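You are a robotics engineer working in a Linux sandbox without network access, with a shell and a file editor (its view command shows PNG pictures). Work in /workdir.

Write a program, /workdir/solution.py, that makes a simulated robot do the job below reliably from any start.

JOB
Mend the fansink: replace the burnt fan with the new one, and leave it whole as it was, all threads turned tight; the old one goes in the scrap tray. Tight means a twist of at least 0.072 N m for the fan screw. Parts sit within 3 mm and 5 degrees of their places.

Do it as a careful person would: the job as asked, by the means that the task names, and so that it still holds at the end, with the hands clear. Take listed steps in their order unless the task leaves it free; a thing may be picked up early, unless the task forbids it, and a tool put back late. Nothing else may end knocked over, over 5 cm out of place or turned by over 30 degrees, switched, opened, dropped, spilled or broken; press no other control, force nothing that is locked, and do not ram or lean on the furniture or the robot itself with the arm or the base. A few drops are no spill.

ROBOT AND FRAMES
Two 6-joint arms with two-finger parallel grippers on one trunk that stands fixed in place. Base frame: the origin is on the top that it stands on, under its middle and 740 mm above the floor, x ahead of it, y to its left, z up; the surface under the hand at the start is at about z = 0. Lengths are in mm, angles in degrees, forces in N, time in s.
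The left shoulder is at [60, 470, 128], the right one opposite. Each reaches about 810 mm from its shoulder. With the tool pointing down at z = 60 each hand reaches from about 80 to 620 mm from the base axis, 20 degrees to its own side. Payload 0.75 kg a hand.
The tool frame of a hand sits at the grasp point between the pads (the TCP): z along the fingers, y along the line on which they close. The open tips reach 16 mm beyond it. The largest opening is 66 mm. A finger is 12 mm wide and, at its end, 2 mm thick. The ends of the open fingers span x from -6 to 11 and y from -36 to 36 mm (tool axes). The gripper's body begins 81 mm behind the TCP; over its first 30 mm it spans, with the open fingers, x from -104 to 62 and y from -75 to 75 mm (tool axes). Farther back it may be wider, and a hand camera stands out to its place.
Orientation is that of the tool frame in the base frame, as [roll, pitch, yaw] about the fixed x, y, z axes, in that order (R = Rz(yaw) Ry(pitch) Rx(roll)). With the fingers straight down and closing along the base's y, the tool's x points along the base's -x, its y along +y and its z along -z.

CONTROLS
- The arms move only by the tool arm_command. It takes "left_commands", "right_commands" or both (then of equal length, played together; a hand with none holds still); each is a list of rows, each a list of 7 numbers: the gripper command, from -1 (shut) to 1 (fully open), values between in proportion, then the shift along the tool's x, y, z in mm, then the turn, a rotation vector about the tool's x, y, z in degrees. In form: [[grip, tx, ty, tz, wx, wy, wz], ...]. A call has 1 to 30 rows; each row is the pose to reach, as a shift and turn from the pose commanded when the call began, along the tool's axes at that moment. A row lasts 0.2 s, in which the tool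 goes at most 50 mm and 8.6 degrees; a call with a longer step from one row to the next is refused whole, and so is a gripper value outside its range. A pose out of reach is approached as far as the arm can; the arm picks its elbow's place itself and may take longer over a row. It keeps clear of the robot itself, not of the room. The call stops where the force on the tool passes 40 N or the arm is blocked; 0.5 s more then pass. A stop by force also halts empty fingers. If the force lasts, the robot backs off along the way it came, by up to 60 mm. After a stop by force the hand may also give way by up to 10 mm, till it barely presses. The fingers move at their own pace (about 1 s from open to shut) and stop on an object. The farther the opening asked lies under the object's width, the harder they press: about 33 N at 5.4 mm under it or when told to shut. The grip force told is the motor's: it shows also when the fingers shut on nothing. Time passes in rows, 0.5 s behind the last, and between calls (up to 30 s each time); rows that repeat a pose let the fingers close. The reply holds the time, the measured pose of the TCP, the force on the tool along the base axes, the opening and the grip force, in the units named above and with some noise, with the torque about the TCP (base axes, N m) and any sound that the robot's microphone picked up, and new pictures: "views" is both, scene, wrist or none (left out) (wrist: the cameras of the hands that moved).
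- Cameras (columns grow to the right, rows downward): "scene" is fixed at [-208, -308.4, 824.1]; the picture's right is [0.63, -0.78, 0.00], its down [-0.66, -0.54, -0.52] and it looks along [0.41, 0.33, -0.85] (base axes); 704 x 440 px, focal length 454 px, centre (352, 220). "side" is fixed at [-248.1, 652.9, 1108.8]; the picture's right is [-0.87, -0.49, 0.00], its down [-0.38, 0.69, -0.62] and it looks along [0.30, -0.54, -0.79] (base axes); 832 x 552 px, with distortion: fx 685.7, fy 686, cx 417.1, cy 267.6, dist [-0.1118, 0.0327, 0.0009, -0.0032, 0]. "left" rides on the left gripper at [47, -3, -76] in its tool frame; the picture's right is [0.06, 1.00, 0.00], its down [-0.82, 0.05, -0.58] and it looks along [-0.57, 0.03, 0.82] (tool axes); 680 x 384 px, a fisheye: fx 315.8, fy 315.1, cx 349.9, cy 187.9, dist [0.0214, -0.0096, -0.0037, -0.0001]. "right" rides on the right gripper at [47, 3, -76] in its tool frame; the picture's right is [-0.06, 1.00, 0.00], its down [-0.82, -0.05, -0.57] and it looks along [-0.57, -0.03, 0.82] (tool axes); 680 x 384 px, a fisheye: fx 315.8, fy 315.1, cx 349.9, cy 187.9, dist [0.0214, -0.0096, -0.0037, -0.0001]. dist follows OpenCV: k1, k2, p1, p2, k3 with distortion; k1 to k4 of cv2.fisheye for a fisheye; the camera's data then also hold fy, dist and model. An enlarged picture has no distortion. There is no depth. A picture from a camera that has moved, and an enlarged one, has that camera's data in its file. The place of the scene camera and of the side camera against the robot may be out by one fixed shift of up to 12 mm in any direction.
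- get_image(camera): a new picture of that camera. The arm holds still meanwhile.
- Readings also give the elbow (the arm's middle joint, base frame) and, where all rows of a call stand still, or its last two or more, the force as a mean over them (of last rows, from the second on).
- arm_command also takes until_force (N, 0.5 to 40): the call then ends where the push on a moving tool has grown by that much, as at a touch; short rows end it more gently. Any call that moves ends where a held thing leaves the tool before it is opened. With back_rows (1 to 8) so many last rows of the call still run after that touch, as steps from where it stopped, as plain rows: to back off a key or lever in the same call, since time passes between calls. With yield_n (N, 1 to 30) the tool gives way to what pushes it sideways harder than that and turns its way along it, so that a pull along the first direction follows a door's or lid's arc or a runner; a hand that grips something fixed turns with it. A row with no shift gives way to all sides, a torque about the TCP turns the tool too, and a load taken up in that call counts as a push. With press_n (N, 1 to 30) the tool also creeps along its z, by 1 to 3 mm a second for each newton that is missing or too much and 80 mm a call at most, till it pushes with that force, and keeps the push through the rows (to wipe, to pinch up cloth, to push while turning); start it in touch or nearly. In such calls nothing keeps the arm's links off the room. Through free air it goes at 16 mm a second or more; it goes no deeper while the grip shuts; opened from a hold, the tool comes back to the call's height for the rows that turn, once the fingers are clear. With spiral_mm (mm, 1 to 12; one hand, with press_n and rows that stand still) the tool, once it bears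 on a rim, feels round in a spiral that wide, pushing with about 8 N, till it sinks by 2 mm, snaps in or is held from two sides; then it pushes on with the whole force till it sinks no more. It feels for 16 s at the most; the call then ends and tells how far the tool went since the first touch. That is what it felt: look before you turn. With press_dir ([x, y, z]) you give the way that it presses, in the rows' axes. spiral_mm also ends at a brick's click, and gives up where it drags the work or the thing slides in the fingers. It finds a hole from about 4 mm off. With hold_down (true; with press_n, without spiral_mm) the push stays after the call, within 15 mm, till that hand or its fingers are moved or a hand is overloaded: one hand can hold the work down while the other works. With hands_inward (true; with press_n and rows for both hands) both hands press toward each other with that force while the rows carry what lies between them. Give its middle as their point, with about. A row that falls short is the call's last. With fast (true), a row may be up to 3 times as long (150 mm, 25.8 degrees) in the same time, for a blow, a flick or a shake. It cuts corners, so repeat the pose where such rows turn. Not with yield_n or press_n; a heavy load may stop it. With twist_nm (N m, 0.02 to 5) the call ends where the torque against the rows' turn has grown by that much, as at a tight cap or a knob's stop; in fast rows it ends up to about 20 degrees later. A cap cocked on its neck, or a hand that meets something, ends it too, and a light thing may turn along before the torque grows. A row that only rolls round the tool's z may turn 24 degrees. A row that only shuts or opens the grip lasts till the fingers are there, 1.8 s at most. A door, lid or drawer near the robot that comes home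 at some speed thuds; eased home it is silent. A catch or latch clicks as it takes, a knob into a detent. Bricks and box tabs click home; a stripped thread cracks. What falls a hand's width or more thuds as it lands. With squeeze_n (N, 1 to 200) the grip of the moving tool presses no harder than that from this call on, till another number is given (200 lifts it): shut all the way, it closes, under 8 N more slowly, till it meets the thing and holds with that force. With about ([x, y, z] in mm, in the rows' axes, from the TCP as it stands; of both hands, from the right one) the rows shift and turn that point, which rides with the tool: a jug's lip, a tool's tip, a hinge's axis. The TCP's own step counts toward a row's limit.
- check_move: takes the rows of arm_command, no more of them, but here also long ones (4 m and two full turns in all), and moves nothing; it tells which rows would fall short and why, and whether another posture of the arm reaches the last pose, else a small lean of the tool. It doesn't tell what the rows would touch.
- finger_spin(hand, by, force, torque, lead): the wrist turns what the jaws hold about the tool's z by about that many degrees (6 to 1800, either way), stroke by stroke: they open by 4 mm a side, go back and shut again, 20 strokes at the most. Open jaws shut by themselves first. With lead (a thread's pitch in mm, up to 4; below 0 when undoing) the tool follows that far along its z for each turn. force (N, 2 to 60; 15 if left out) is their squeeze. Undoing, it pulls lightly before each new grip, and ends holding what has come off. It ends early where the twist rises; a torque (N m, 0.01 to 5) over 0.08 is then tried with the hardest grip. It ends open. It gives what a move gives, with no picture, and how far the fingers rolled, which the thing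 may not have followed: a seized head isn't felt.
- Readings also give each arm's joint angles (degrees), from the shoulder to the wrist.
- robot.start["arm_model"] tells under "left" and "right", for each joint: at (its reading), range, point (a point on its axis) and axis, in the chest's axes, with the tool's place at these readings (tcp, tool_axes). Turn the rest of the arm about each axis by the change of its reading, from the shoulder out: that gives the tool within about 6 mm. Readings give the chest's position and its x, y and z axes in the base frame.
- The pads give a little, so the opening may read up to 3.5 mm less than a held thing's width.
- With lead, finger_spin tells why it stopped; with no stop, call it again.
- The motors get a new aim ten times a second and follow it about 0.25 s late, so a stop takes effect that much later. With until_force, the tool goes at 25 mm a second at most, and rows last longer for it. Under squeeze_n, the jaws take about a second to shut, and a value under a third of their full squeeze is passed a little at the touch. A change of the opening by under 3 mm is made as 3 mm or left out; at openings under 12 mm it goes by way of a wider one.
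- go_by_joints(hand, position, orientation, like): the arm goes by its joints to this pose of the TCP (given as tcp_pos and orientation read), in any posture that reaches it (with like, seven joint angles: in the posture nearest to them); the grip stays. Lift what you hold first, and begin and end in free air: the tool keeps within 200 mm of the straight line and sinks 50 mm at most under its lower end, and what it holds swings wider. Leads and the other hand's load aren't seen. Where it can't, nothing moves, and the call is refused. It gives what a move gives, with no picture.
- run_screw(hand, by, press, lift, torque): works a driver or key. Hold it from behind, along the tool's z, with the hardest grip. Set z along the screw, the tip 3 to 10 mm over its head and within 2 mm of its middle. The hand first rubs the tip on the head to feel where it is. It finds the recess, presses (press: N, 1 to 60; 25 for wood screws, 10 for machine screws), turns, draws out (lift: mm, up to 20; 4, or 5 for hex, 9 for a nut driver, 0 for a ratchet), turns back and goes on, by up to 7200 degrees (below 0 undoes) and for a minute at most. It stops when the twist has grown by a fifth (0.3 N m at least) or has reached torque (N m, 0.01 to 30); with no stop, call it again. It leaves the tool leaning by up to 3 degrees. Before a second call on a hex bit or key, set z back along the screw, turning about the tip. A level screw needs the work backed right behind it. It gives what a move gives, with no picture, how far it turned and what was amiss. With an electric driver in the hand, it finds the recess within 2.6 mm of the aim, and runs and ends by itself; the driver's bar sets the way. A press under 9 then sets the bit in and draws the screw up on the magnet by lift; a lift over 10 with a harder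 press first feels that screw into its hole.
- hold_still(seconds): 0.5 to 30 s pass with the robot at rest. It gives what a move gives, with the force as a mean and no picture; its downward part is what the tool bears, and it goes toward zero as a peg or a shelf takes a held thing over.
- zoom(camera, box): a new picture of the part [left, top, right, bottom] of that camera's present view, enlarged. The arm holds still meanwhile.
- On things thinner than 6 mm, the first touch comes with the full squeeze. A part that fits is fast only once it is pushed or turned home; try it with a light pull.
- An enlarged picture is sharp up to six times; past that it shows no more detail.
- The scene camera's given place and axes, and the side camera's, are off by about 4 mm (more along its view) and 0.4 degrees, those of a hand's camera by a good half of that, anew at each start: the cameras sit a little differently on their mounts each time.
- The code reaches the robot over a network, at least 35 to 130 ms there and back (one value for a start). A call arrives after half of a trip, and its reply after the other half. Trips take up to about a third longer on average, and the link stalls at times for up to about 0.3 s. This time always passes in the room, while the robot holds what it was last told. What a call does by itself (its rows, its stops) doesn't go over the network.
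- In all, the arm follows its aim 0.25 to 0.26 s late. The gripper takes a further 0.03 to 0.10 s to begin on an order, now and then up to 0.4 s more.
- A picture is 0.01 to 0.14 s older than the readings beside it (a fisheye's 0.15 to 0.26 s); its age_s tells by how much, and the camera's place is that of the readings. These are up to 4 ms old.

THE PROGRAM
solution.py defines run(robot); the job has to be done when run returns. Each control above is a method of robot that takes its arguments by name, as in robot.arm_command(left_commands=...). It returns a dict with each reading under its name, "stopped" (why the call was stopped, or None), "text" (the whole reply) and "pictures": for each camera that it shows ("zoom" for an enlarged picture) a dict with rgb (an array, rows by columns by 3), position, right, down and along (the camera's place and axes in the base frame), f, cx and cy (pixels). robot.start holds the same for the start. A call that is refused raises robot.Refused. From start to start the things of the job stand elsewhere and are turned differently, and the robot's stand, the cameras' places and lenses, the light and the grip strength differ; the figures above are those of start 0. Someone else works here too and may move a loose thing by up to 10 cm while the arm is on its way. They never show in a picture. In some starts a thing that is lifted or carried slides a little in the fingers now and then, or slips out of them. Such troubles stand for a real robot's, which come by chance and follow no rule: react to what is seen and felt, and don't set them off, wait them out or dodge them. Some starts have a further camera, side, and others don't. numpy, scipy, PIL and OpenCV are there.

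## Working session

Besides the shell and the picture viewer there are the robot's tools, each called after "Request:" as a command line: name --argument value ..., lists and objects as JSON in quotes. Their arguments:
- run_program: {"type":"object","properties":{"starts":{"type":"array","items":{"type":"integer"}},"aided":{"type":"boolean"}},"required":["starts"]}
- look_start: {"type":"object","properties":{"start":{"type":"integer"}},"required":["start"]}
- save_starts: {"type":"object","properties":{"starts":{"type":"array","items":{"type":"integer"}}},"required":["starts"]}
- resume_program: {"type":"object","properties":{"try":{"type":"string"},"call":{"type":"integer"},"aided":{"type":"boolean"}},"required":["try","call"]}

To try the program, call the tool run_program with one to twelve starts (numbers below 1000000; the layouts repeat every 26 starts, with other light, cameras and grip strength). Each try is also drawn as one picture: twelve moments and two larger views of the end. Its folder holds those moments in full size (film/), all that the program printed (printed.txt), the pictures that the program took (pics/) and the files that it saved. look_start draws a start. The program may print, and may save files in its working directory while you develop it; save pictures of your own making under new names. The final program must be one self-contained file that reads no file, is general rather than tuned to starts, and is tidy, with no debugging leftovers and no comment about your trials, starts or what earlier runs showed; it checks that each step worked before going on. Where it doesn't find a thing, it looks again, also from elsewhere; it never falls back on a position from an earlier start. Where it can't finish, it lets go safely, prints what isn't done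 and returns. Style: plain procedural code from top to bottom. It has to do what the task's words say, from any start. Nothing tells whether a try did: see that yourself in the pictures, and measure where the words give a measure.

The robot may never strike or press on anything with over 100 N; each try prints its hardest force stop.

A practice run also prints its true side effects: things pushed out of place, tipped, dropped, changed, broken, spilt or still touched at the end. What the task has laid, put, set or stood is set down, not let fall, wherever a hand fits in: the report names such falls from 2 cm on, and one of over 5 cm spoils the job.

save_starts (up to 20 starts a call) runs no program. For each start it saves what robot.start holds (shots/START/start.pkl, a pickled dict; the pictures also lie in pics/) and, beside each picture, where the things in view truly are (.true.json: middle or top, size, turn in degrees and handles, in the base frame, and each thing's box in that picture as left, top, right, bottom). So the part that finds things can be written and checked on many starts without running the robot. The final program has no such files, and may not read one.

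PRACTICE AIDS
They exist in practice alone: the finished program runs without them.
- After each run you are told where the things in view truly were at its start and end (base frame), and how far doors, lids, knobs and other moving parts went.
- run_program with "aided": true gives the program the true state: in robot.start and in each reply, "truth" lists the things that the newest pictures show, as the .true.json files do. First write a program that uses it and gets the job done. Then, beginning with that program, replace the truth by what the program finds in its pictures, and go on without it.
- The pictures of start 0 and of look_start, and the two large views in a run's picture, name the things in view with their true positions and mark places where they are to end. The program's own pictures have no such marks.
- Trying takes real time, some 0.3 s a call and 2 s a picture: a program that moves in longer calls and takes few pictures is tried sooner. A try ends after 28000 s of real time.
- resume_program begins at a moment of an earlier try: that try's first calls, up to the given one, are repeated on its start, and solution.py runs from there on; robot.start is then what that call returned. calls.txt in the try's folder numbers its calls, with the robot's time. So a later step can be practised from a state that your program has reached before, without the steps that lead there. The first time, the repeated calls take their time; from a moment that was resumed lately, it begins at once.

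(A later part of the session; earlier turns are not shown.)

```bash
cd /workdir && cat src/g_carry.py src/h_job.py
```

```text
# ---------------------------------------------------------------- taking, carrying and fitting parts

BODY_MIDDLE, BODY_HALF = np.array([-21.0, 0.0]), np.array([83.0, 75.0])    # the gripper's body in the tool frame
TRUNK_RADIUS = 20.0
FREE_UP_TO = 300.0                     # further ahead stand the leaflets


class Lost(Trouble):
    """A part is no longer where the hand expects it."""


def grasp_pose(part, height, facing):
    """The tool astride a square part, with the fingers' ends at this height over its underside."""
    facing = facing + wrap(yaw_of(part) - facing, 90)
    return pointing_down(apply(part, (0, 0, height)), facing) @ frame(p=(-2, 0, 0))


def room_for(grasp, handles):
    """How far the gripper's body stays from the trunk, from upright handles and from the bench's far half."""
    posts = np.array([(0, 0, TRUNK_RADIUS)] + [(x, y, HANDLE_RADIUS) for x, y in handles])
    beside = np.abs(apply(inv(grasp), posts)[:, :2] - BODY_MIDDLE) - BODY_HALF
    ahead = apply(grasp, (*BODY_MIDDLE, 0))[0] + np.abs(grasp[0, :2]) @ BODY_HALF
    return min(*(norm(np.maximum(beside, 0), axis=1) + np.minimum(beside.max(1), 0) - posts[:, 2]), FREE_UP_TO - ahead)


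def plan_grasp(part, place, turns, handles):
    """The facing with which to take a part, and its place: turned by one of `turns` only where room is lacking."""
    plans = []
    for extra in (0, *turns):
        for at_place in (90, 180, 270):
            facing = (at_place + yaw_of(part) - extra) % 360
            room = room_for(grasp_pose(part, 0, facing), handles)
            awkward = abs(at_place - 180) / 30 + (facing - 180) ** 2 / 2000 + 40 * bool(extra)
            plans.append((min(room, 20) + 10 * min(room, 0) - awkward, facing, extra))
    _, facing, extra = max(plans)
    trace("plan", facing, extra, yaw_of(part))
    return facing, place @ upright(0, 0, 0, extra)


def holds_part(hand):
    return hand["grip"] < 0 and 2 * HALF - 5 < hand["width"] < 2 * HALF + 3


def check_hold(hand):
    if not holds_part(hand):
        raise Lost("a part slipped out of the fingers")


def take(hand, part, model, extent, height, facing=180, play=1.5):
    """Take a part by two sides. Gives the load: its model, its extent in z and its pose in the tool frame."""
    bottom, top = extent
    roll(hand, OPENING)
    for _ in range(3):
        travel(hand, grasp_pose(part, top + 10, facing), step=20)
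        view = look(hand)
        seen, share = part_in(view, eye(hand, view), model, part, (14, 9, 6, 4, 3, 2))
        trace("take", share, gap(seen, part))
        if share < 0.5:
            raise Lost("a part is not where it was")
        shift, part = norm(gap(seen, part)), levelled(seen, seen[2, 3])
        if shift < 5:
            break
    for z, room in ((top + 6, 3.0), (height, play)):
        goal = grasp_pose(part, z, facing)
        settle(hand, goal, across=0.9, height=room, angle=1.0)
        miss = apply(goal, TIP) - tip_of(hand)
        if norm(miss[:2]) > 2.5 or abs(miss[2]) > 2 * room:
            break
    else:
        roll(hand, 0)
    if not holds_part(hand):
        roll(hand, OPENING)
        rise(hand, part[2, 3] + top + 30, step=6)
        raise Lost("the fingers missed a part")
    load = {"model": model, "top": top, "bottom": bottom, "pose": inv(tool(hand)) @ part}
    see_load(hand, load)
    return load


def see_load(hand, load):
    """Measure how a part sits in the fingers. Gives the view."""
    check_hold(hand)
    view = look(hand)
    check_hold(hand)
    pose, share = part_in(view, hand["mount"], load["model"], load["pose"], stiffness=HANGING)
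    trace("load", share, gap(pose, load["pose"]), truths("finger guard", "new fan", "burnt fan", "fan screw"))
    if share > 0.35:
        load["pose"] = pose
    return view


def without_load(hand, load, view):
    edge = HALF + 2.5
    return hide_box(view, inv(hand["mount"]) @ load["pose"], (-edge, -edge, load["bottom"] - 1), (edge, edge, load["top"] + 4))


def load_at(hand, load):
    return tool(hand) @ load["pose"]


def steer(hand, load, place, above, **limits):
    """Nudge a held part to a height above a place. Tells whether it got there."""
    point = apply(load["pose"], (0, 0, load["bottom"]))
    there = settle(hand, shifted(place, (0, 0, above)) @ inv(load["pose"]), point, **limits)
    check_hold(hand)
    return there


def carry(hand, load, place, above, step=25.0):
    travel(hand, shifted(place, (0, 0, above)) @ inv(load["pose"]), step)
    check_hold(hand)


def draw_off(hand, load, by):
    """Lift a held part straight up off pins or screws."""
    place = load_at(hand, load)
    steer(hand, load, place, by, across=1.0, height=2.5, angle=1.2, pace=4.0, tries=5)


def release(hand, clear):
    roll(hand, OPENING)
    settle(hand, shifted(tool(hand), (0, 0, clear)), across=1.5, height=4.0, angle=2.0, pace=5.0, tries=3)
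    rise(hand, tip_of(hand)[2] + 25)


def back_off(hand):
    """Take the empty hand up and open it."""
    rise(hand, 115)
    roll(hand, OPENING)


def fit_on(hand, load, jig, place, touch):
    """Lower a held part onto its place on the jig; its holes or screws meet theirs at the height `touch` above it."""
    carry(hand, load, place, touch + 9)
    for attempt in range(5):
        view = without_load(hand, load, see_load(hand, load))
        if not locate(hand, jig, view, steady=True):
            carry(hand, load, place, touch + 25)
            continue
        if norm(gap(place, load_at(hand, load))[:2]) > 5:
            carry(hand, load, place, touch + 7)
        steer(hand, load, place, touch + 2.5, across=0.5, height=1.0, angle=0.6)
        before = load["pose"]
        see_load(hand, load)
        if norm(gap(before, load["pose"])) > 0.7:
            continue
        entered = steer(hand, load, place, touch - 4.5, across=0.6, height=1.2, pace=1.5, tries=5) \
            or gap(place, load_at(hand, load))[2] > 3 - touch
        trace("entered", entered, gap(place, load_at(hand, load)), hand["force"])
        if entered:
            steer(hand, load, place, 7.5, across=0.7, height=1.5, tries=5)
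            steer(hand, load, place, 0, across=0.9, height=0.6, pace=2.0, tries=4)
            see_load(hand, load)
            trace("home", gap(place, load_at(hand, load)), hand["force"])
            if gap(place, load_at(hand, load))[2] > -2:
                release(hand, load["top"] - apply(inv(load["pose"]), TIP)[2] + 4)
                return
        steer(hand, load, place, touch + 6, across=1.5, height=2.5, tries=4)
    raise Trouble("a part does not go onto its place")


# ---------------------------------------------------------------- the job

def clear_the_bench(hand):
    """Rise over all that stands on the bench, drawing the hand in where the arm would not reach so high."""
    shoulder = hand["points"][0][:2]
    out = tip_of(hand)[:2] - shoulder
    move(hand, pointing_down((*(shoulder + out * min(1, 420 / norm(out))), 310), 180), step=25)


def park(hand):
    rise(hand, 130)
    travel(hand, pointing_down((120, 270 if hand["name"] == "left" else -270, 250), 180))


def let_go(hand):
    """Lower what the hand holds until it rests, open the fingers and take them away."""
    if holds_part(hand):
        move(hand, shifted(tool(hand), (0, 0, -tip_of(hand)[2])), step=4, until_force=12)
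    roll(hand, OPENING if hand["width"] > 20 else AROUND_HEAD)
    rise(hand, tip_of(hand)[2] + 30, step=6)
    park(hand)


def on_jig(hand, jig, model, z):
    """Look whether a part sits straight on the jig with its underside at z. Gives its pose, or None, and the view."""
    for height in (95, 112):
        view = over_jig(hand, jig, height)
        part, share = part_in(view, eye(hand, view), model, jig @ upright(0, 0, z), (8, 5, 3, 2, 2))
        off = gap(part, jig @ upright(0, 0, z))
        trace("on jig", model.__name__, share, off)
        if share > 0.5 and norm(off[:3]) < 2.5 and norm(off[3:]) < 3:
            return levelled(part, z), view
    return None, view


def undo_screws(hand, jig):
    """Turn both screws out of their threads; they stay in their holes. Gives their corners."""
    guard, view = on_jig(hand, jig, guard_edges, FAN_TOP)
    if guard is None:
        raise Trouble("no fansink sits in the jig")
    corners = screwed_corners(view, eye(hand, view), guard)
    for corner in corners:
        undo(hand, new_screw(jig, corner, 0.0))
    return corners


def carry_to_tray(hand, load, tray):
    """Set a load down in the middle of the tray. Gives the tray's pose."""
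    for _ in range(4):
        place = upright(*tray[:2, 3], TRAY_FLOOR - load["bottom"], yaw_of(load_at(hand, load)))
        carry(hand, load, place, 70)
        view = without_load(hand, load, see_load(hand, load))
        if tray_is_at(view, eye(hand, view), tray):
            carry(hand, load, place, 10, step=12)
            see_load(hand, load)
            steer(hand, load, place, -2, across=3, height=1.0, angle=1.0, tries=3)
            trace("set down", gap(place, load_at(hand, load)), hand["force"])
            release(hand, 22)
            return tray
        tray = seek(hand, "scrap tray", tray_edges, (0,), 0.7, 180, lambda view: without_load(hand, load, view))[0]
    raise Trouble("the scrap tray is not where it was seen")


def scrap_old_fan(hand, jig):
    """Set the burnt fan, with the guard and the loose screws on it, in the tray. Gives where the guard lies."""
    over_jig(hand, jig, 125, 10, 30)
    tray = seek(hand, "scrap tray", tray_edges, (0,), 0.7, 180)[0]
    guard = on_jig(hand, jig, guard_edges, FAN_TOP)[0]
    if guard is None:
        raise Trouble("the guard is not in its place")
    for _ in range(4):
        try:
            load = take(hand, guard, guard_edges, (-FAN_HEIGHT, GUARD_HEIGHT), -12)
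            draw_off(hand, load, PIN_TOP - SINK_TOP + 3)
            rise(hand, PIN_TOP + 28)
            view = see_load(hand, load)
            under = load_at(hand, load) @ upright(0, 0, -FAN_TOP)
            if part_in(view, eye(hand, view), fin_edges, under, (4, 3, 2), SEATED)[1] > 0.6:
                raise Trouble("the heat sink comes up with the burnt fan")
            tray = carry_to_tray(hand, load, tray)
        except Lost as trouble:
            trace("LOST", trouble)
            back_off(hand)
        guard = find_guard(hand, upright(*tip_of(hand)[:2], FAN_HEIGHT + TRAY_FLOOR))[0]
        if guard[2, 3] < FAN_HEIGHT - 5:
            raise Trouble("the guard has fallen off the burnt fan")
        if (np.abs(apply(inv(tray), guard[:3, 3])) < (45, 30, TRAY_RIM)).all():
            return guard
    raise Trouble("the burnt fan does not get into the tray")


def fit_new_fan(hand, jig):
    """Put the new fan on the heat sink's pins, the same way round as the old one. Gives its pose there."""
    view = over_jig(hand, jig, 95)
    if part_in(view, eye(hand, view), fin_edges, jig, (4, 3, 2), SEATED)[1] < 0.7:
        raise Trouble("the heat sink does not sit in its jig")
    for _ in range(5):
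        try:
            roll(hand, OPENING)
            fan, handles = find_new_fan(hand)
            facing, place = plan_grasp(fan, jig @ upright(0, 0, SINK_TOP), (90, 180, 270), handles)
            load = take(hand, fan, fan_edges, (0, FAN_HEIGHT), 13, facing)
            rise(hand, PIN_TOP + 28)
            fit_on(hand, load, jig, place, PIN_TOP - SINK_TOP)
        except Lost as trouble:
            trace("LOST", trouble)
            back_off(hand)
        fan = on_jig(hand, jig, fan_edges, SINK_TOP)[0]
        if fan is not None:
            return fan
    raise Trouble("the new fan does not get onto the heat sink")


def return_guard(hand, jig, guard, fan, corners):
    """Lift the guard, with the screws hanging in it, off the burnt fan and onto the new one."""
    for _ in range(4):
        try:
            guard, view = find_guard(hand, guard)
            guard = guard @ upright(0, 0, 0, -90 * round(yaw_of(guard) / 90))
            if (screwed_corners(view, eye(hand, view), guard) != corners).any():
                guard = guard @ upright(0, 0, 0, 90 if yaw_of(guard) < 0 else -90)
            facing, place = plan_grasp(guard, shifted(fan, (0, 0, FAN_HEIGHT)), (180,), [])
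            load = take(hand, guard, guard_edges, (0, GUARD_HEIGHT), 2.2, facing, play=0.6)
            draw_off(hand, load, 30)
            fit_on(hand, load, jig, place, SCREW_LENGTH - GUARD_HEIGHT)
        except Lost as trouble:
            trace("LOST", trouble)
            back_off(hand)
        if on_jig(hand, jig, guard_edges, FAN_TOP)[0] is not None:
            return
    raise Trouble("the guard does not get onto the new fan")


def tighten_screws(hand, jig, corners):
    over_jig(hand, jig, 110)
    for corner in corners:
        tighten(hand, new_screw(jig, corner, THREAD_DEPTH))
    roll(hand, OPENING)
    if on_jig(hand, jig, guard_edges, FAN_TOP)[0] is None:
        raise Trouble("the fansink does not sit straight in its jig")


def run(robot):
    left, right = new_hand(robot, "left"), new_hand(robot, "right")
    to_do = ["undo the screws", "put the burnt fan in the scrap tray", "fit the new fan", "put the guard back",
             "tighten the screws"]
    try:
        clear_the_bench(left)
        clear_the_bench(right)
        travel(left, lookouts(left)[0])
        calibrate_mount(left, look(left, WIDE_BOX))
        jig = find_jig(right)
        corners = undo_screws(right, jig)
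        to_do.pop(0)
        park(right)
        save("s1.pkl", left, right, jig, corners)
        guard = scrap_old_fan(left, jig)
        to_do.pop(0)
        park(left)
        save("s2.pkl", left, right, jig, corners, guard)
        fan = fit_new_fan(right, jig)
        to_do.pop(0)
        park(right)
        save("s3.pkl", left, right, jig, corners, guard, fan)
        return_guard(left, jig, guard, fan, corners)
        to_do.pop(0)
        park(left)
        save("s4.pkl", left, right, jig, corners)
        tighten_screws(right, jig, corners)
        park(right)
        print("The fansink is mended.")
    except (Trouble, robot.Refused) as trouble:
        trace("TROUBLE", trouble)
        print(f"Stopped: {trouble}. Not done: {', '.join(to_do)}.")
        for hand in (left, right):
            try:
                let_go(hand)
            except (Trouble, robot.Refused) as trouble:
                print(f"The {hand['name']} hand could not be taken away: {trouble}.")
```

```bash
cd /workdir && cat src/c_eye.py src/d_parts.py src/dev.py
```

```text
# ---------------------------------------------------------------- pictures and edge fitting

GREY, YELLOW, RED, BLUE = range(4)
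CHANNELS = np.array([[1 / 3, 1 / 3, 1 / 3], [0.5, 0.5, -1], [1, -0.5, -0.5], [-0.7, -0.3, 1]], np.float32)
NEAR_BOX = [165, 0, 535, 200]
WIDE_BOX = [90, 0, 610, 200]
CLOSE_BOX = [305, 105, 395, 195]


def prepared(picture):
    channels = cv2.GaussianBlur(picture["rgb"].astype(np.float32) @ CHANNELS.T, (0, 0), 0.8)
    return {"rgb": picture["rgb"], "channels": channels, "f": picture["f"], "mask": None,
            "centre": np.array([picture["cx"], picture["cy"]]) - 0.5, "told": camera_pose(picture)}


def look(hand, box=NEAR_BOX):
    """An enlarged picture from the hand's camera, with the readings that belong to it."""
    take_readings(hand, hand["robot"].hold_still(seconds=0.5))
    view = prepared(hand["robot"].zoom(camera=hand["name"], box=box)["pictures"]["zoom"])
    view["q"], view["mask"] = hand["q"], finger_mask(view, hand)
    record(hand, view)
    return view


def eye(hand, view):
    return tool(hand, view["q"]) @ hand["mount"]


def pixels(view, Q):
    return view["centre"] + view["f"] * Q[..., :2] / np.maximum(Q[..., 2:], 1e-3)


def sample(image, uv):
    uv = uv.astype(np.float32)
    return cv2.remap(image, uv[..., 0], uv[..., 1], cv2.INTER_LINEAR, borderMode=cv2.BORDER_REPLICATE)


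# An edge model is an array of rows: point, tangent, channel and sign. Seen from
# above, the side left of the tangent is the brighter one if the sign is 1, the
# darker one if it is -1, and either if it is 0.

def line(a, b, channel, sign, step=2.0, trim=1.0):
    a, b = np.array(a, float), np.array(b, float)
    length = norm(b - a)
    along = np.linspace(trim, length - trim, max(2, int((length - 2 * trim) / step) + 1))
    tangent = (b - a) / length
    return np.c_[a + along[:, None] * tangent, np.tile([*tangent, channel, sign], (len(along), 1))]


def circle(x, y, z, radius, channel, sign, count=12):
    a = (np.arange(count) + 0.5) * 2 * np.pi / count
    ones = np.ones(count)
    return np.c_[x + radius * np.cos(a), y + radius * np.sin(a), z * ones,
                 -np.sin(a), np.cos(a), 0 * ones, channel * ones, sign * ones]


def sides(half_x, half_y, at):
    """The four sides of a box, anticlockwise, and whether each faces the point `at`."""
    corners = [(half_x, -half_y), (half_x, half_y), (-half_x, half_y), (-half_x, -half_y)]
    facing = (at[0] > half_x, at[1] > half_y, at[0] < -half_x, at[1] < -half_y)
    return [(corners[k], corners[(k + 1) % 4], facing[k]) for k in range(4)]


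def outline(half_x, half_y, bottom, top, at, channel, sign, step=2.0, trim=2.0):
    return np.vstack([line((*a, bottom if facing else top), (*b, bottom if facing else top), channel, sign, step, trim)
                      for a, b, facing in sides(half_x, half_y, at)])


def placed(T, edges):
    return np.c_[apply(T, edges[:, :3]), edges[:, 3:6] @ T[:3, :3].T, edges[:, 6:]]


def unhidden(edges, at, low, high, T=np.eye(4)):
    """The edges that a box (from low to high in the frame T) doesn't hide from the point `at`."""
    at = apply(inv(T), at)
    ray = apply(inv(T), edges[:, :3]) - at
    ray[np.abs(ray) < 1e-9] = 1e-9
    a, b = (np.array(low) - at) / ray, (np.array(high) - at) / ray
    enters, leaves = np.minimum(a, b).max(1), np.maximum(a, b).min(1)
    return edges[(enters > leaves) | (leaves < 0) | (enters > 1 - 0.3 / norm(ray, axis=1))]


def in_sight(view, Q):
    uv = pixels(view, Q)
    rows, columns = view["rgb"].shape[:2]
    inside = (Q[..., 2] > 5) & (uv > 3).all(-1) & (uv < [columns - 4, rows - 4]).all(-1)
    if view["mask"] is None:
        return inside
    at = np.clip(uv, 0, [columns - 1, rows - 1]).astype(int)
    return inside & (view["mask"][at[..., 1], at[..., 0]] == 0)


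def nearest_edges(view, T, edges, reach):
    """For each model point, the best step in the picture along its normal: place, normal and strength."""
    Q = apply(T, edges[:, :3])
    uv = pixels(view, Q)
    tangent = pixels(view, Q + 0.05 * edges[:, 3:6] @ T[:3, :3].T) - uv
    tangent /= norm(tangent, axis=1, keepdims=True) + 1e-12
    normal = np.c_[-tangent[:, 1], tangent[:, 0]]
    s, each = np.arange(-reach - 1.5, reach + 1.51, 0.5), np.arange(len(edges))
    across = uv[:, None] + s[None, :, None] * normal[:, None]
    profile = sum(sample(view["channels"], across + k * tangent[:, None]) for k in (-1, 0, 1))
    profile = profile[each, :, edges[:, 6].astype(int)] / 3
    step, s = profile[:, :-4] - profile[:, 4:], s[2:-2]
    step = np.where(edges[:, 7:] == 0, np.abs(step), step * edges[:, 7:])
    peak = (step[:, 1:-1] >= step[:, :-2]) & (step[:, 1:-1] > step[:, 2:])
    merit = peak * np.sqrt(np.maximum(step[:, 1:-1], 0)) * np.exp(-0.5 * (s[1:-1] / (0.8 * reach)) ** 2)
    k = merit.argmax(1) + 1
    a, b, c = step[each, k - 1], step[each, k], step[each, k + 1]
    offset = s[k] + np.clip(0.25 * (a - c) / np.minimum(a - 2 * b + c, -1e-6), -0.5, 0.5)
    return uv + offset[:, None] * normal, normal, np.where(peak[each, k - 1], b, 0)


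def fit(view, T, model, reaches=(8, 5, 3, 2, 2), stiffness=(0.01,) * 3 + (1.0,) * 3, weak=4.0):
    """Refine the pose T of a model in the camera's frame. Gives the pose and the share of edges found."""
    start, share = T, 0.0
    hold = np.array(stiffness, float)
    for reach in reaches:
        edges = model(inv(T)[:3, 3])
        edges = edges[in_sight(view, apply(T, edges[:, :3]))]
        if len(edges) < 20:
            return T, 0.0
        found, normal, strength = nearest_edges(view, T, edges, reach)
        sure = np.clip(strength / (3 * weak), 0, 1) * (strength > weak)
        for scale in (0.5, 0.5, 0.25, 0.25, 0.25):
            Q = apply(T, edges[:, :3])
            miss = ((found - pixels(view, Q)) * normal).sum(1)
            G = (np.c_[normal, -(normal * Q[:, :2]).sum(1) / Q[:, 2]] * view["f"] / Q[:, 2:]) @ T[:3, :3]
            J = np.c_[G, np.radians(np.cross(edges[:, :3], G))]
            w = sure / (1 + (miss / (reach * scale)) ** 2) ** 2
            away = inv(start) @ T
            d = np.linalg.solve(J.T @ (J * w[:, None]) + np.diag(hold),
                                J.T @ (w * miss) - hold * np.r_[away[:3, 3], rotvec(away)])
            T = T @ frame(turn(d[3:]), d[:3])
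        share = float(np.mean((sure > 0) & (np.abs(miss) < 1.0)))
    view["last_fit"] = (T, edges, (sure > 0) & (np.abs(miss) < 1.0))
    return T, share


def from_above(view, camera, z, centre, span, cell):
    """The picture laid onto the plane at height z (rows along x, columns along y), and what of it is in sight."""
    steps = np.arange(-int(span / cell), int(span / cell) + 1) * cell
    X, Y = np.meshgrid(centre[0] + steps, centre[1] + steps, indexing="ij")
    Q = apply(inv(camera), np.dstack([X, Y, np.full_like(X, z)]))
    return sample(view["channels"], pixels(view, Q)), in_sight(view, Q), X, Y


def sweep(view, camera, edges, z, centre, span, yaws, cell=1.0, keep=3, soft=3.0):
    """The likeliest places (x, y, yaw) of a flat edge model on the plane at height z."""
    size = int(norm(edges[:, :2], axis=1).max() / cell) + 2
    flat, seen, X, Y = from_above(view, camera, z, centre, span + size * cell, cell)
    flat, slopes = cv2.GaussianBlur(flat, (0, 0), 1.3), {}
    powers = np.where(edges[:, 7] == 0, 2, 1)          # squaring a direction drops its sign
    for channel, power in set(zip(edges[:, 6].astype(int), powers)):
        along_x, along_y = np.gradient(flat[..., channel])
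        slope = ((along_x + 1j * along_y) * seen / (np.hypot(along_x, along_y) + soft)) ** power
        slopes[channel, power] = np.dstack([slope.real, slope.imag]).astype(np.float32)
    scores = []
    for yaw in yaws:
        turned, score = placed(upright(0, 0, 0, yaw), edges), 0
        at = np.round(turned[:, :2] / cell).astype(int) + size
        brighter = ((1j * turned[:, 3] - turned[:, 4]) * np.where(edges[:, 7] < 0, -1, 1)) ** powers
        for (channel, power), slope in slopes.items():
            kernel = np.zeros((2 * size + 1, 2 * size + 1, 2), np.float32)
            own = (edges[:, 6] == channel) & (powers == power)
            np.add.at(kernel, (at[own, 0], at[own, 1]), np.c_[brighter.real, brighter.imag][own])
            score = score + cv2.matchTemplate(slope, kernel, cv2.TM_CCORR)
        scores.append(score)
    scores, places = np.array(scores), []
    for _ in range(keep):
        k, i, j = np.unravel_index(scores.argmax(), scores.shape)
        places.append((X[i + size, j + size], Y[i + size, j + size], yaws[k]))
        scores[max(0, k - 2):k + 3, max(0, i - 6):i + 7, max(0, j - 6):j + 7] = -np.inf
    return places


# ---------------------------------------------------------------- the fingers in their camera

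def finger_corners(width, side):
    """A finger's outline: far up its outer edge, round its end, far up its inner edge."""
    points = np.array([(13.4, 18.3, -14.0), (7.6, 4.4, 16.0), (8.4, 0.0, 16.0), (-1.3, 0.0, 16.0), (-16.7, 4.3, -24.0)])
    return (points + [0, width / 2, 0]) * [1, side, 1]


def finger_edges(width):
    edges = []
    for side in (-1, 1):
        corners = finger_corners(width, side)
        for a, b in ((0, 1), (2, 3), (3, 4)):
            edges.append(line(corners[a], corners[b], GREY, 0, 0.6 if a == 2 else 1.5, 1.2))
    return np.vstack(edges)


def finger_mask(view, hand):
    mask = np.zeros(view["rgb"].shape[:2], np.uint8)
    for side in (-1, 1):
        uv = pixels(view, apply(inv(hand["mount"]), finger_corners(hand["width"], side)))
        uv = np.vstack([[uv[0, 0] + side * 900, 2000], uv[0] + [side * 900, -30], uv, [uv[-1, 0], 2000]])
        cv2.fillPoly(mask, [np.round(uv).astype(np.int32)], 1)
    return cv2.dilate(mask, np.ones((9, 9), np.uint8))


def calibrate_mount(hand, view):
    """Find the camera's place on the hand from the open fingers' outlines."""
    edges, bare = finger_edges(hand["width"]), dict(view, mask=None)
    fits = [fit(bare, inv(hand["told_mount"]) @ frame(p=(x, y, 0)), lambda at: edges,
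                (20, 12, 7, 4, 2, 2), (0.01,) * 3 + (30.0,) * 3) for x in (-4, 0, 4) for y in (-3, 3)]
    T, share = max(fits, key=lambda f: f[1])
    trace("mount", hand["name"], share, inv(T)[:3, 3], gap(inv(T), hand["told_mount"]))
    if share > 0.7:
        hand["mount"] = inv(T)
    return share > 0.7


# ---------------------------------------------------------------- the parts (mm, z up from each one's underside)

HALF = 30.0                            # half the width of a fan and of the guard
HOLE = 24.5                            # their holes, from the middle lines
SINK_TOP, FAN_HEIGHT, GUARD_HEIGHT = 38.0, 25.0, 7.0
FAN_TOP = SINK_TOP + FAN_HEIGHT
GUARD_TOP = FAN_TOP + GUARD_HEIGHT
PIN_TOP = 69.0
HEAD_HEIGHT, SCREW_LENGTH = 4.0, 40.0
THREAD_TURNS, THREAD_DEPTH = 4.0, 2.8
TRAY_FLOOR, TRAY_RIM = 4.0, 35.0
HANDLE_TOP, HANDLE_RADIUS = 134.0, 15.0
CORNERS = HOLE * np.array([(1, -1), (-1, 1), (1, 1), (-1, -1)])
ABOVE = np.array([0.0, 0.0, 1000.0])


def plate_edges(at):
    edges = [outline(56.05, 72.1, 0, 7.05, at, YELLOW, 1, 3)]
    for x, y in ((49.15, 65.2), (49.15, -65.2), (-49.15, 65.2), (-49.15, -65.2)):
        edges += [circle(x, y, 9.4, 1.3, GREY, -1, 8), circle(x, y, 9.4, 3.4, YELLOW, -1, 10)]
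    edges = unhidden(np.vstack(edges), at, (-39, -51, 0), (39, 51, 22))
    edges = unhidden(edges, at, (-34, -46, 0), (34, 46, SINK_TOP))
    return unhidden(edges, at, (-HALF - 1.5, -HALF - 1.5, SINK_TOP), (HALF + 1.5, HALF + 1.5, GUARD_TOP + 1))


def fin_edges(at):
    edges = []
    for y in np.outer([-1, 1], 44.55 - 2.97 * np.arange(4)).ravel():
        edges += [line((-33, y - 0.55, SINK_TOP), (33, y - 0.55, SINK_TOP), GREY, 1, 6, 2),
                  line((33, y + 0.55, SINK_TOP), (-33, y + 0.55, SINK_TOP), GREY, 1, 6, 2)]
    return np.vstack(edges)


def guard_edges(at):
    top, wires = GUARD_HEIGHT, GUARD_HEIGHT - 0.1
    edges = [outline(HALF, HALF, 0, top, at, GREY, -1), circle(0, 0, top, 27.85, GREY, 0, 36)]
    for side in (-0.62, 0.62):
        for radius in (7, 14, 21):
            spoke = line((radius + 2, side, wires), (radius + 5, side, wires), GREY, 0, 3, 0)
            edges.append(circle(0, 0, wires, radius + side, GREY, 0, radius))
            edges += [placed(upright(0, 0, 0, yaw), spoke) for yaw in (0, 90, 180, 270)]
    return np.vstack(edges)


def fan_edges(at):
    top = FAN_HEIGHT
    edges = [line((*a, top), (*b, top), GREY, 1, 2.5, 4) for a, b, _ in sides(HALF, HALF, at)]
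    edges += [circle(x, y, top, 2.6, GREY, -1, 8) for x, y in CORNERS]
    return np.vstack(edges + [circle(0, 0, top, 28.05, GREY, -1, 40), circle(0, 0, 23.3, 7.15, BLUE, 1, 16),
                              circle(0, 0, 23.3, 5.4, BLUE, -1, 12)])


def blade_edges(at):
    """The upper edges of a fan's seven blades, which tell its four quarter turns apart."""
    points = [(4.5, -11.1, 21), (6.8, -14.5, 21), (10.9, -16.8, 21), (16.2, -17.7, 21)]
    blade = np.vstack([line(a, b, GREY, -1, 1.5, 0.5) for a, b in zip(points, points[1:])])
    return np.vstack([placed(upright(0, 0, 0, k * 360 / 7), blade) for k in range(7)])


def head_edges(at):
    """A screw's head, with z from its top: the ring round the recess, the near foot and the far shoulder."""
    foot, shoulder = circle(0, 0, -HEAD_HEIGHT, 4.5, GREY, 0, 48), circle(0, 0, -1.2, 4.5, GREY, 0, 48)
    return np.vstack([circle(0, 0, 0, 3.62, GREY, 0, 40), circle(0, 0, 0, 2.87, GREY, 0, 40),
                      foot[foot[:, :2] @ at[:2] > 0], shoulder[shoulder[:, :2] @ at[:2] < 0]])


def tray_edges(at):
    edges = []
    for k, (a, b, facing) in enumerate(sides(88.0, 64.3, at)):
        if not facing:
            edges.append(line((*a, 35 if k % 2 else 32.5), (*b, 35 if k % 2 else 32.5), RED, 1, 4, 4))
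    return np.vstack(edges + [line((*a, TRAY_RIM), (*b, TRAY_RIM), GREY, -1, 4, 4)
                              for a, b, facing in sides(75.5, 60.7, at) if not facing])


import pickle
np.set_printoptions(precision=2, suppress=True, linewidth=200)
DEV = {"log": open("log.txt", "w"), "n": 0, "last": {}, "calls": 0}


def trace(*a):
    print(*[round(x, 2) if isinstance(x, float) else x for x in a], file=DEV["log"], flush=True)


def note(hand, reply):
    DEV["last"] = reply
    extra = [l for l in reply["text"].split("\n") if not l.startswith(("left_", "right_", "chest", "time", "truth", "stops so far"))]
    if reply["stopped"] or any(extra):
        trace("NOTE t", reply["time"], hand["name"], "tip", tip_of(hand), "w", hand["width"], reply["stopped"], str(extra)[:300])


def truths(*names):
    return [(t["name"][-5:], *map(int, t["centre"]), int(t["yaw"]), t["tilt"]) for t in DEV["last"].get("truth", []) if t["name"] in names and "centre" in t]


def record(hand, view):
    DEV["n"] += 1
    trace("look", DEV["n"], "t", DEV["last"].get("time"), hand["name"], "tip", tip_of(hand), "facing", yaw_of(tool(hand)), "w", hand["width"])
    keep = {k: v for k, v in view.items() if k not in ("channels", "mask", "rgb")}
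    keep["png"] = cv2.imencode(".png", view["rgb"][..., ::-1])[1]
    pickle.dump((keep, {k: v for k, v in hand.items() if k != "robot"}), open("v%03d.pkl" % DEV["n"], "wb"))


def save(name, *things):
    trace("SAVE", name, "t", DEV["last"].get("time"))
    pickle.dump([{k: v for k, v in t.items() if k != "robot"} if isinstance(t, dict) else t for t in things], open(name, "wb"))
```

```bash
cd /workdir && cat src/e_find.py src/f_screws.py; cat lg.py
```

```text
# ---------------------------------------------------------------- finding things

FREE = (0.01,) * 3 + (1.0,) * 3                  # how firmly a fit keeps to its guess: shifts, then turns
STEADY = (0.01,) * 3 + (400.0, 400.0, 1.0)
SEATED = (0.01, 0.01, 100.0, 1000.0, 1000.0, 1.0)
HANGING = (0.01,) * 3 + (3.0, 3.0, 1.0)
UNTURNED = (0.01,) * 3 + (10000.0,) * 3
FIXED = (10000.0,) * 6


def blobs(view, camera, z, test, least, cell=2.0):
    """Patches on the plane at height z whose colour passes a test: (x, y, area), the largest first."""
    flat, seen, X, Y = from_above(view, camera, z, camera[:2, 3], 420, cell)
    mask = cv2.morphologyEx((test(flat) & seen).astype(np.uint8), cv2.MORPH_CLOSE, np.ones((5, 5), np.uint8))
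    found = []
    for contour in cv2.findContours(mask, cv2.RETR_EXTERNAL, cv2.CHAIN_APPROX_SIMPLE)[0]:
        moments = cv2.moments(cv2.convexHull(contour))
        if moments["m00"] * cell ** 2 > least:
            found.append((X[0, 0] + cell * moments["m01"] / moments["m00"],
                          Y[0, 0] + cell * moments["m10"] / moments["m00"], moments["m00"] * cell ** 2))
    return sorted(found, key=lambda blob: -blob[2])


def is_yellow(flat):
    return (flat[..., YELLOW] > 0.17 * flat[..., GREY] + 8) & (flat[..., RED] < flat[..., YELLOW])


def is_red(flat):
    return (flat[..., RED] > 0.12 * flat[..., GREY] + 8) & (flat[..., RED] > 1.25 * flat[..., YELLOW])


def tray_is_at(view, camera, tray):
    """Whether what shows of the tray is red, and what shows around it is not."""
    flat, seen, X, Y = from_above(view, camera, TRAY_RIM, tray[:2, 3], 130, 2.0)
    x, y = np.abs(apply(inv(tray), np.dstack([X, Y, 0 * X]))[..., :2]).transpose(2, 0, 1)
    beyond, red = np.maximum(x - 88, y - 64), is_red(flat)
    inside, outside = seen & (beyond < -10), seen & (beyond > 10) & (beyond < 30)
    trace("tray is at", inside.sum(), outside.sum(), float(red[inside].mean()), float(red[outside].mean()))
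    return inside.sum() > 500 and red[inside].mean() > 0.95 and red[outside].sum() <= 0.25 * outside.sum()


def hide_box(view, T, low, high):
    """Leave out of a view what a box, at the pose T in the camera's frame, covers."""
    corners = np.array(np.meshgrid(*zip(low, high))).reshape(3, -1).T
    hull = cv2.convexHull(np.round(pixels(view, apply(T, corners))).astype(np.int32))
    return dict(view, mask=cv2.fillConvexPoly(view["mask"].copy(), hull, 1))


def part_in(view, camera, model, guess, reaches=(10, 6, 4, 3, 2), stiffness=STEADY):
    """A part's pose near a guess, and the share of its edges found."""
    first = fit(view, inv(camera) @ guess, model, reaches, stiffness)
    beside = [fit(view, first[0] @ frame(p=shift), model, (5, 3, 2, 2), stiffness)
              for shift in ((2.3, 0, 0), (-2.3, 0, 0), (0, 2.3, 0), (0, -2.3, 0)) if first[1] < 0.75]
    T, share = max([first] + beside, key=lambda f: f[1])
    return camera @ T, share


def part_near(view, camera, model, z, centre, span, period=90):
    """A part that lies flat with its underside at z, looked for around a place."""
    edges, far = model(ABOVE), camera[2, 3] - z > 260
    places = sweep(view, camera, edges, z + edges[:, 2].max(), centre, span, np.arange(0, period, 4.0),
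                   1.5 if span > 60 else 1.0)
    return max((part_in(view, camera, model, upright(x, y, z, yaw), (4, 3, 2, 2) if far else (10, 6, 4, 3, 2))
                for x, y, yaw in places), key=lambda f: f[1])


def plate_near(view, camera, centre, span, yaws):
    """The jig's plate in the camera's frame, looked for around a place."""
    edges = outline(56.05, 72.1, 0, 0, ABOVE, YELLOW, 1)
    far = norm(camera[:3, 3] - [*centre, 0]) > 260
    fits = [fit(view, inv(camera) @ upright(x, y, 0, yaw), plate_edges, (6, 4, 3, 2) if far else (20, 14, 9, 6, 4, 3, 2))
            for x, y, yaw in sweep(view, camera, edges, 7, centre, span, yaws, cell=1.5)]
    return max(fits, key=lambda f: f[1])


def locate(hand, jig, view, steady=False):
    """Correct the hand's pose by the jig's plate in a view; steady keeps the tilt. Tells whether it could."""
    camera = eye(hand, view)
    T, share = max((fit(view, inv(camera) @ jig, plate_edges, reaches, STEADY if steady else FREE)
                    for reaches in ((8, 5, 3, 2, 2), (20, 12, 8, 5, 3, 2, 2))), key=lambda f: f[1])
    if share < 0.8 and not steady:
        T, share = plate_near(view, camera, jig[:2, 3], 35, yaw_of(jig) + np.arange(-10, 11, 2.0))
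    true_tool = jig @ inv(T) @ inv(hand["mount"])
    trace("locate", share, gap(true_tool, tool(hand, view["q"])), "tip in jig", apply(inv(jig) @ true_tool, TIP))
    if share > 0.75:
        anchor(hand, view["q"], true_tool, learn=not steady)
    return share > 0.75


def over_jig(hand, jig, height, x=0.0, y=0.0):
    """Go over the jig and take the hand's bearings from it. Gives the view."""
    for aside, higher in ((0, 0), (0, 25), (20, 50)):
        travel(hand, pointing_down(apply(jig, (x - aside, y, height + higher)), 180))
        view = look(hand)
        if hand["width"] > 60:
            calibrate_mount(hand, view)
        if locate(hand, jig, view):
            return view
    raise Trouble("the jig cannot be made out")


def lookouts(hand):
    """Poses high over the hand's side of the bench and over its middle."""
    side = 1 if hand["name"] == "left" else -1
    return [pointing_down((x, side * y, 300), 180) for x, y in ((120, 220), (60, 280), (130, 90), (170, 300))]


def find_jig(hand):
    for pose in lookouts(hand):
        travel(hand, pose)
        view = look(hand, WIDE_BOX)
        calibrate_mount(hand, view)
        camera = eye(hand, view)
        for x, y, _ in blobs(view, camera, 7, is_yellow, 4000)[:3]:
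            T, share = plate_near(view, camera, (x, y), 25, np.arange(-90, 90, 4.0))
            trace("survey", share, (camera @ T)[:3, 3])
            if share > 0.7:
                rough = levelled(camera @ T, 0)
                travel(hand, pointing_down(apply(rough, (0, 0, 120)), 180))
                view = look(hand)
                calibrate_mount(hand, view)
                T, share = plate_near(view, eye(hand, view), rough[:2, 3], 35, yaw_of(rough) + np.arange(-10, 11, 2.0))
                trace("jig", share, (eye(hand, view) @ T)[:3, 3])
                if share > 0.8:
                    jig = levelled(eye(hand, view) @ T, 0)
                    anchor(hand, view["q"], jig @ inv(T) @ inv(hand["mount"]))
                    return jig
                break
    raise Trouble("the jig with the fansink was not found")


def seek(hand, name, model, heights, least, period=90, hide=lambda view: view):
    """Search the bench from the lookouts for a part that lies flat at one of these heights. Gives it and the view."""
    for pose in lookouts(hand):
        travel(hand, pose)
        view = look(hand, WIDE_BOX)
        fits = [(*part_near(hide(view), eye(hand, view), model, z, pose[:2, 3], 210, period), z) for z in heights]
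        part, share, z = max(fits, key=lambda f: f[1] - abs(f[0][2, 3] - f[2]) / 100)
        trace("seek", name, share, part[:3, 3], yaw_of(part))
        if share > least:
            return levelled(part, z), view
    raise Trouble(f"the {name} was not found")


def look_closely(hand, model, rough, top):
    """Look at a part from near by. Gives its pose, the share of its edges found, and the view."""
    travel(hand, pointing_down(apply(rough, (0, 0, top + 60)), 180))
    view = look(hand)
    part, share = part_near(view, eye(hand, view), model, rough[2, 3], rough[:2, 3], 40)
    trace("closely", model.__name__, share, part[:3, 3], yaw_of(part))
    return levelled(part, part[2, 3]), share, view


def find_guard(hand, expected):
    """The guard and a view of it: where it is expected, else on the bench, on a fan or on the fansink."""
    for attempt in range(3):
        if attempt:
            expected = seek(hand, "guard", guard_edges, (2, FAN_HEIGHT + 2, FAN_TOP), 0.5)[0]
        guard, share, view = look_closely(hand, guard_edges, expected, GUARD_HEIGHT)
        if share > 0.55:
            return guard, view
    raise Trouble("the guard was not found")


def find_new_fan(hand):
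    """The new fan, with the quarter turn that its blades show, and the red handles that stand about."""
    for _ in range(3):
        rough, view = seek(hand, "new fan", fan_edges, (0,), 0.75)
        handles = [blob[:2] for blob in blobs(view, eye(hand, view), HANDLE_TOP, is_red, 300)]
        fan, share, view = look_closely(hand, fan_edges, rough, FAN_HEIGHT)
        if share > 0.7:
            ways = [fan @ upright(0, 0, 0, yaw) for yaw in (0, 90, 180, 270)]
            trace("blades", [round(fit(view, inv(eye(hand, view)) @ way, blade_edges, (3,), FIXED)[1], 2) for way in ways], np.array(handles))
            return max(ways, key=lambda way: fit(view, inv(eye(hand, view)) @ way, blade_edges, (3,), FIXED)[1]), handles
    raise Trouble("the new fan was not found")


# ---------------------------------------------------------------- turning screws with the fingers

FACINGS = (100.0, 267.0)               # between these the hand's bulk stays clear of the trunk
AROUND_HEAD = 16.0
SHORT_STROKE = 32.0


def screwed_corners(view, camera, guard):
    """The two corners of the guard in which screw heads show."""
    bright = []
    for corner in CORNERS:
        x, y, z = apply(guard, (*corner, GUARD_HEIGHT + HEAD_HEIGHT))
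        flat, seen = from_above(view, camera, z, (x, y), 2.5, 0.25)[:2]
        bright.append(np.median(flat[..., GREY]) if seen.mean() > 0.8 else np.nan)
    trace("corners", np.array(bright))
    return CORNERS[:2] if np.nanmean(bright[:2]) > np.nanmean(bright[2:]) else CORNERS[2:]


def new_screw(jig, corner, out):
    """One screw: its corner, where its hole's rim is, and how far out it stands (mm)."""
    return {"jig": jig, "corner": corner, "out": out,
            "rim": apply(jig, (*corner, GUARD_TOP)), "home": FACINGS[int(corner[1] > 0)]}


def sight_screw(hand, screw, steady):
    view, jig = look(hand), screw["jig"]
    if locate(hand, jig, view, steady):
        guard, share = part_in(view, eye(hand, view), guard_edges, jig @ upright(0, 0, FAN_TOP), (8, 5, 3, 2, 2), SEATED)
        trace("guard", share, (inv(jig) @ guard)[:3, 3], rotvec(inv(jig) @ guard))
        if share > 0.45:
            screw["rim"] = apply(guard, (*screw["corner"], GUARD_HEIGHT))
            return True
    return False


def grip_point(screw):
    return screw["rim"] + [0, 0, 1.0 + 0.5 * screw["out"]]


def reach_screw(hand, screw):
    """Bring the open fingers down round the head."""
    for attempt in range(3):
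        rise(hand, GUARD_TOP + 14, step=4)
        roll(hand, AROUND_HEAD)
        move(hand, pointing_down(screw["rim"] + [0, 0, 14], screw["home"]), step=12)
        if not sight_screw(hand, screw, steady=False):
            continue
        if settle(hand, pointing_down(screw["rim"] + [0, 0, 10], screw["home"]), across=0.9, height=1.5) \
                and settle(hand, pointing_down(grip_point(screw), screw["home"]), across=0.7, pace=2.5):
            return
    raise Trouble("the fingers do not get round a screw's head")


def centre_on_screw(hand, screw):
    """Keep the open fingers round the head. Tells whether they are."""
    miss = grip_point(screw) - tip_of(hand)
    if norm(miss[:2]) < 1.0 and abs(miss[2]) < 0.8:
        return True
    return norm(miss[:2]) < 3.5 and settle(hand, pointing_down(grip_point(screw), facing_of(hand)), across=0.7, angle=1.2)


def stroke(hand, screw, by):
    """Grip the head and turn it, clockwise if by > 0; ends open. Tells whether the head stayed in the grip."""
    home = screw["home"]
    away = home + (abs(by) if home == FACINGS[0] else -abs(by))
    start, end = (away, home) if (away > home) == (by > 0) else (home, away)
    if start != home:
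        roll(hand, AROUND_HEAD, facing_of(hand) - start)
    held = centre_on_screw(hand, screw) and not roll(hand, 0, facing_of(hand) - end) and 6 < hand["width"] < 10
    trace("stroke", by, held, "miss", grip_point(screw) - tip_of(hand), "w", hand["width"], DEV["last"].get(hand["name"] + "_gripper_force"), truths("fan screw"))
    screw["out"] = float(np.clip(screw["out"] - by / 360 / THREAD_TURNS * THREAD_DEPTH, 0, THREAD_DEPTH))
    if held:
        roll(hand, AROUND_HEAD, facing_of(hand) - home)
    else:
        reach_screw(hand, screw)
    return held


def see_head(hand, screw):
    """A close look at the head: the pattern of its recess, and how far out it stands."""
    view = dict(look(hand, CLOSE_BOX), mask=None)
    camera, guess = eye(hand, view), screw["rim"] + [0, 0, HEAD_HEIGHT + THREAD_DEPTH / 2]
    at = camera[:3, 3] - guess
    edges = head_edges(at)
    edges[:, :2] = at[:2] + (edges[:, :2] - at[:2]) * at[2] / (at[2] - edges[:, 2:3])
    x, y, _ = sweep(view, camera, edges, guess[2], guess, 4, [0], 0.1, 1, 1.0)[0]
    T, share = fit(view, inv(camera) @ upright(x, y, guess[2]), head_edges, (6, 4, 3, 2, 2), UNTURNED, 2.0)
    if share < 0.5:
        raise Trouble("no screw's head shows between the fingers")
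    x, y, z = (camera @ T)[:3, 3]
    flat, _, X, Y = from_above(view, camera, z, (x, y), 4.5, 0.1)
    detail = cv2.GaussianBlur(flat[..., GREY], (0, 0), 1.2) - cv2.GaussianBlur(flat[..., GREY], (0, 0), 6)
    recess = detail[np.hypot(X - X.mean(), Y - Y.mean()) < 2.35]
    recess = recess - recess.mean()
    out = z - HEAD_HEIGHT - screw["rim"][2]
    trace("head out", float(out), "believed", screw["out"], share, np.array([x, y]) - screw["rim"][:2])
    screw["rim"] = np.array([x, y, screw["rim"][2]])
    return recess / norm(recess), out


def head_follows(hand, screw, by, recess):
    """A short stroke. Gives whether the head turned with it (None if the grip was lost) and its new pattern."""
    held = stroke(hand, screw, by)
    after = see_head(hand, screw)[0]
    trace("alike", float(after @ recess))
    return (after @ recess < 0.65 if held else None), after


def long_strokes(hand, screw, by, count_lost):
    count = int(np.ceil(abs(by) / (FACINGS[1] - FACINGS[0])))
    done = 0
    for _ in range(count + 6):
        done += stroke(hand, screw, by / count) or count_lost
        if done == count:
            return
    raise Trouble("the fingers keep losing a screw's head")


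def stands_out(hand, screw):
    sight_screw(hand, screw, steady=True)
    return see_head(hand, screw)[1]


def undo(hand, screw):
    reach_screw(hand, screw)
    recess = see_head(hand, screw)[0]
    for _ in range(10):
        turned, recess = head_follows(hand, screw, -SHORT_STROKE, recess)
        if turned:
            break
        screw["out"] = 0.0
    else:
        raise Trouble("a screw does not come loose")
    for turns in (THREAD_TURNS + 0.6, 2, 2):
        long_strokes(hand, screw, -360 * turns, False)
        if stands_out(hand, screw) > THREAD_DEPTH - 0.3:
            rise(hand, GUARD_TOP + 20, step=5)
            return
    raise Trouble("a screw does not come out of its thread")


def tighten(hand, screw):
    """Run the screw in, then go on in short strokes until the hardest grip slides round its head."""
    reach_screw(hand, screw)
    for _ in range(3):
        long_strokes(hand, screw, 360 * THREAD_TURNS - 40, True)
        screw["out"] = float(np.clip(stands_out(hand, screw), 0, THREAD_DEPTH))
        if screw["out"] < THREAD_DEPTH - 0.7:
            break
    else:
        raise Trouble("a screw does not find its thread")
    recess, slides = see_head(hand, screw)[0], 0
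    for _ in range(45):
        turned, recess = head_follows(hand, screw, SHORT_STROKE, recess)
        slides = slides if turned is None else 0 if turned else slides + 1
        if slides == 2:
            seated = stands_out(hand, screw) < THREAD_DEPTH / 2
            rise(hand, GUARD_TOP + 20, step=5)
            if seated:
                return
            raise Trouble("a screw jams before its head is down")
    raise Trouble("a screw does not get tight")
import sys,re
run=sys.argv[1]; a=sys.argv[2] if len(sys.argv)>2 else ''; b=sys.argv[3] if len(sys.argv)>3 else None
skip=sys.argv[4].split(',') if len(sys.argv)>4 else []
L=open(f'runs/{run}/log.txt').read().split('\n'); on=not a; n=0; last=''
for l in L:
    if a and a in l: on=True
    if not on: continue
    if l.startswith('  settle'):
        n+=1; last=re.search(r'\[.*?\]',l).group(0); continue
    if any(l.startswith(s) for s in skip): continue
    l=re.sub(r' +',' ',l).replace('[ ','[').replace(' ]',']').replace("'",'').replace('tip in jig','tij')
    if l.startswith('look'): l=' '.join(l.split()[:4]) if '-v' not in skip else l
    print((f'<{n} {re.sub(" +"," ",last)}> ' if n else '')+l[:230],end=' ' if l.startswith('look') else '\n'); n=0
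    if b and b in l: break
```

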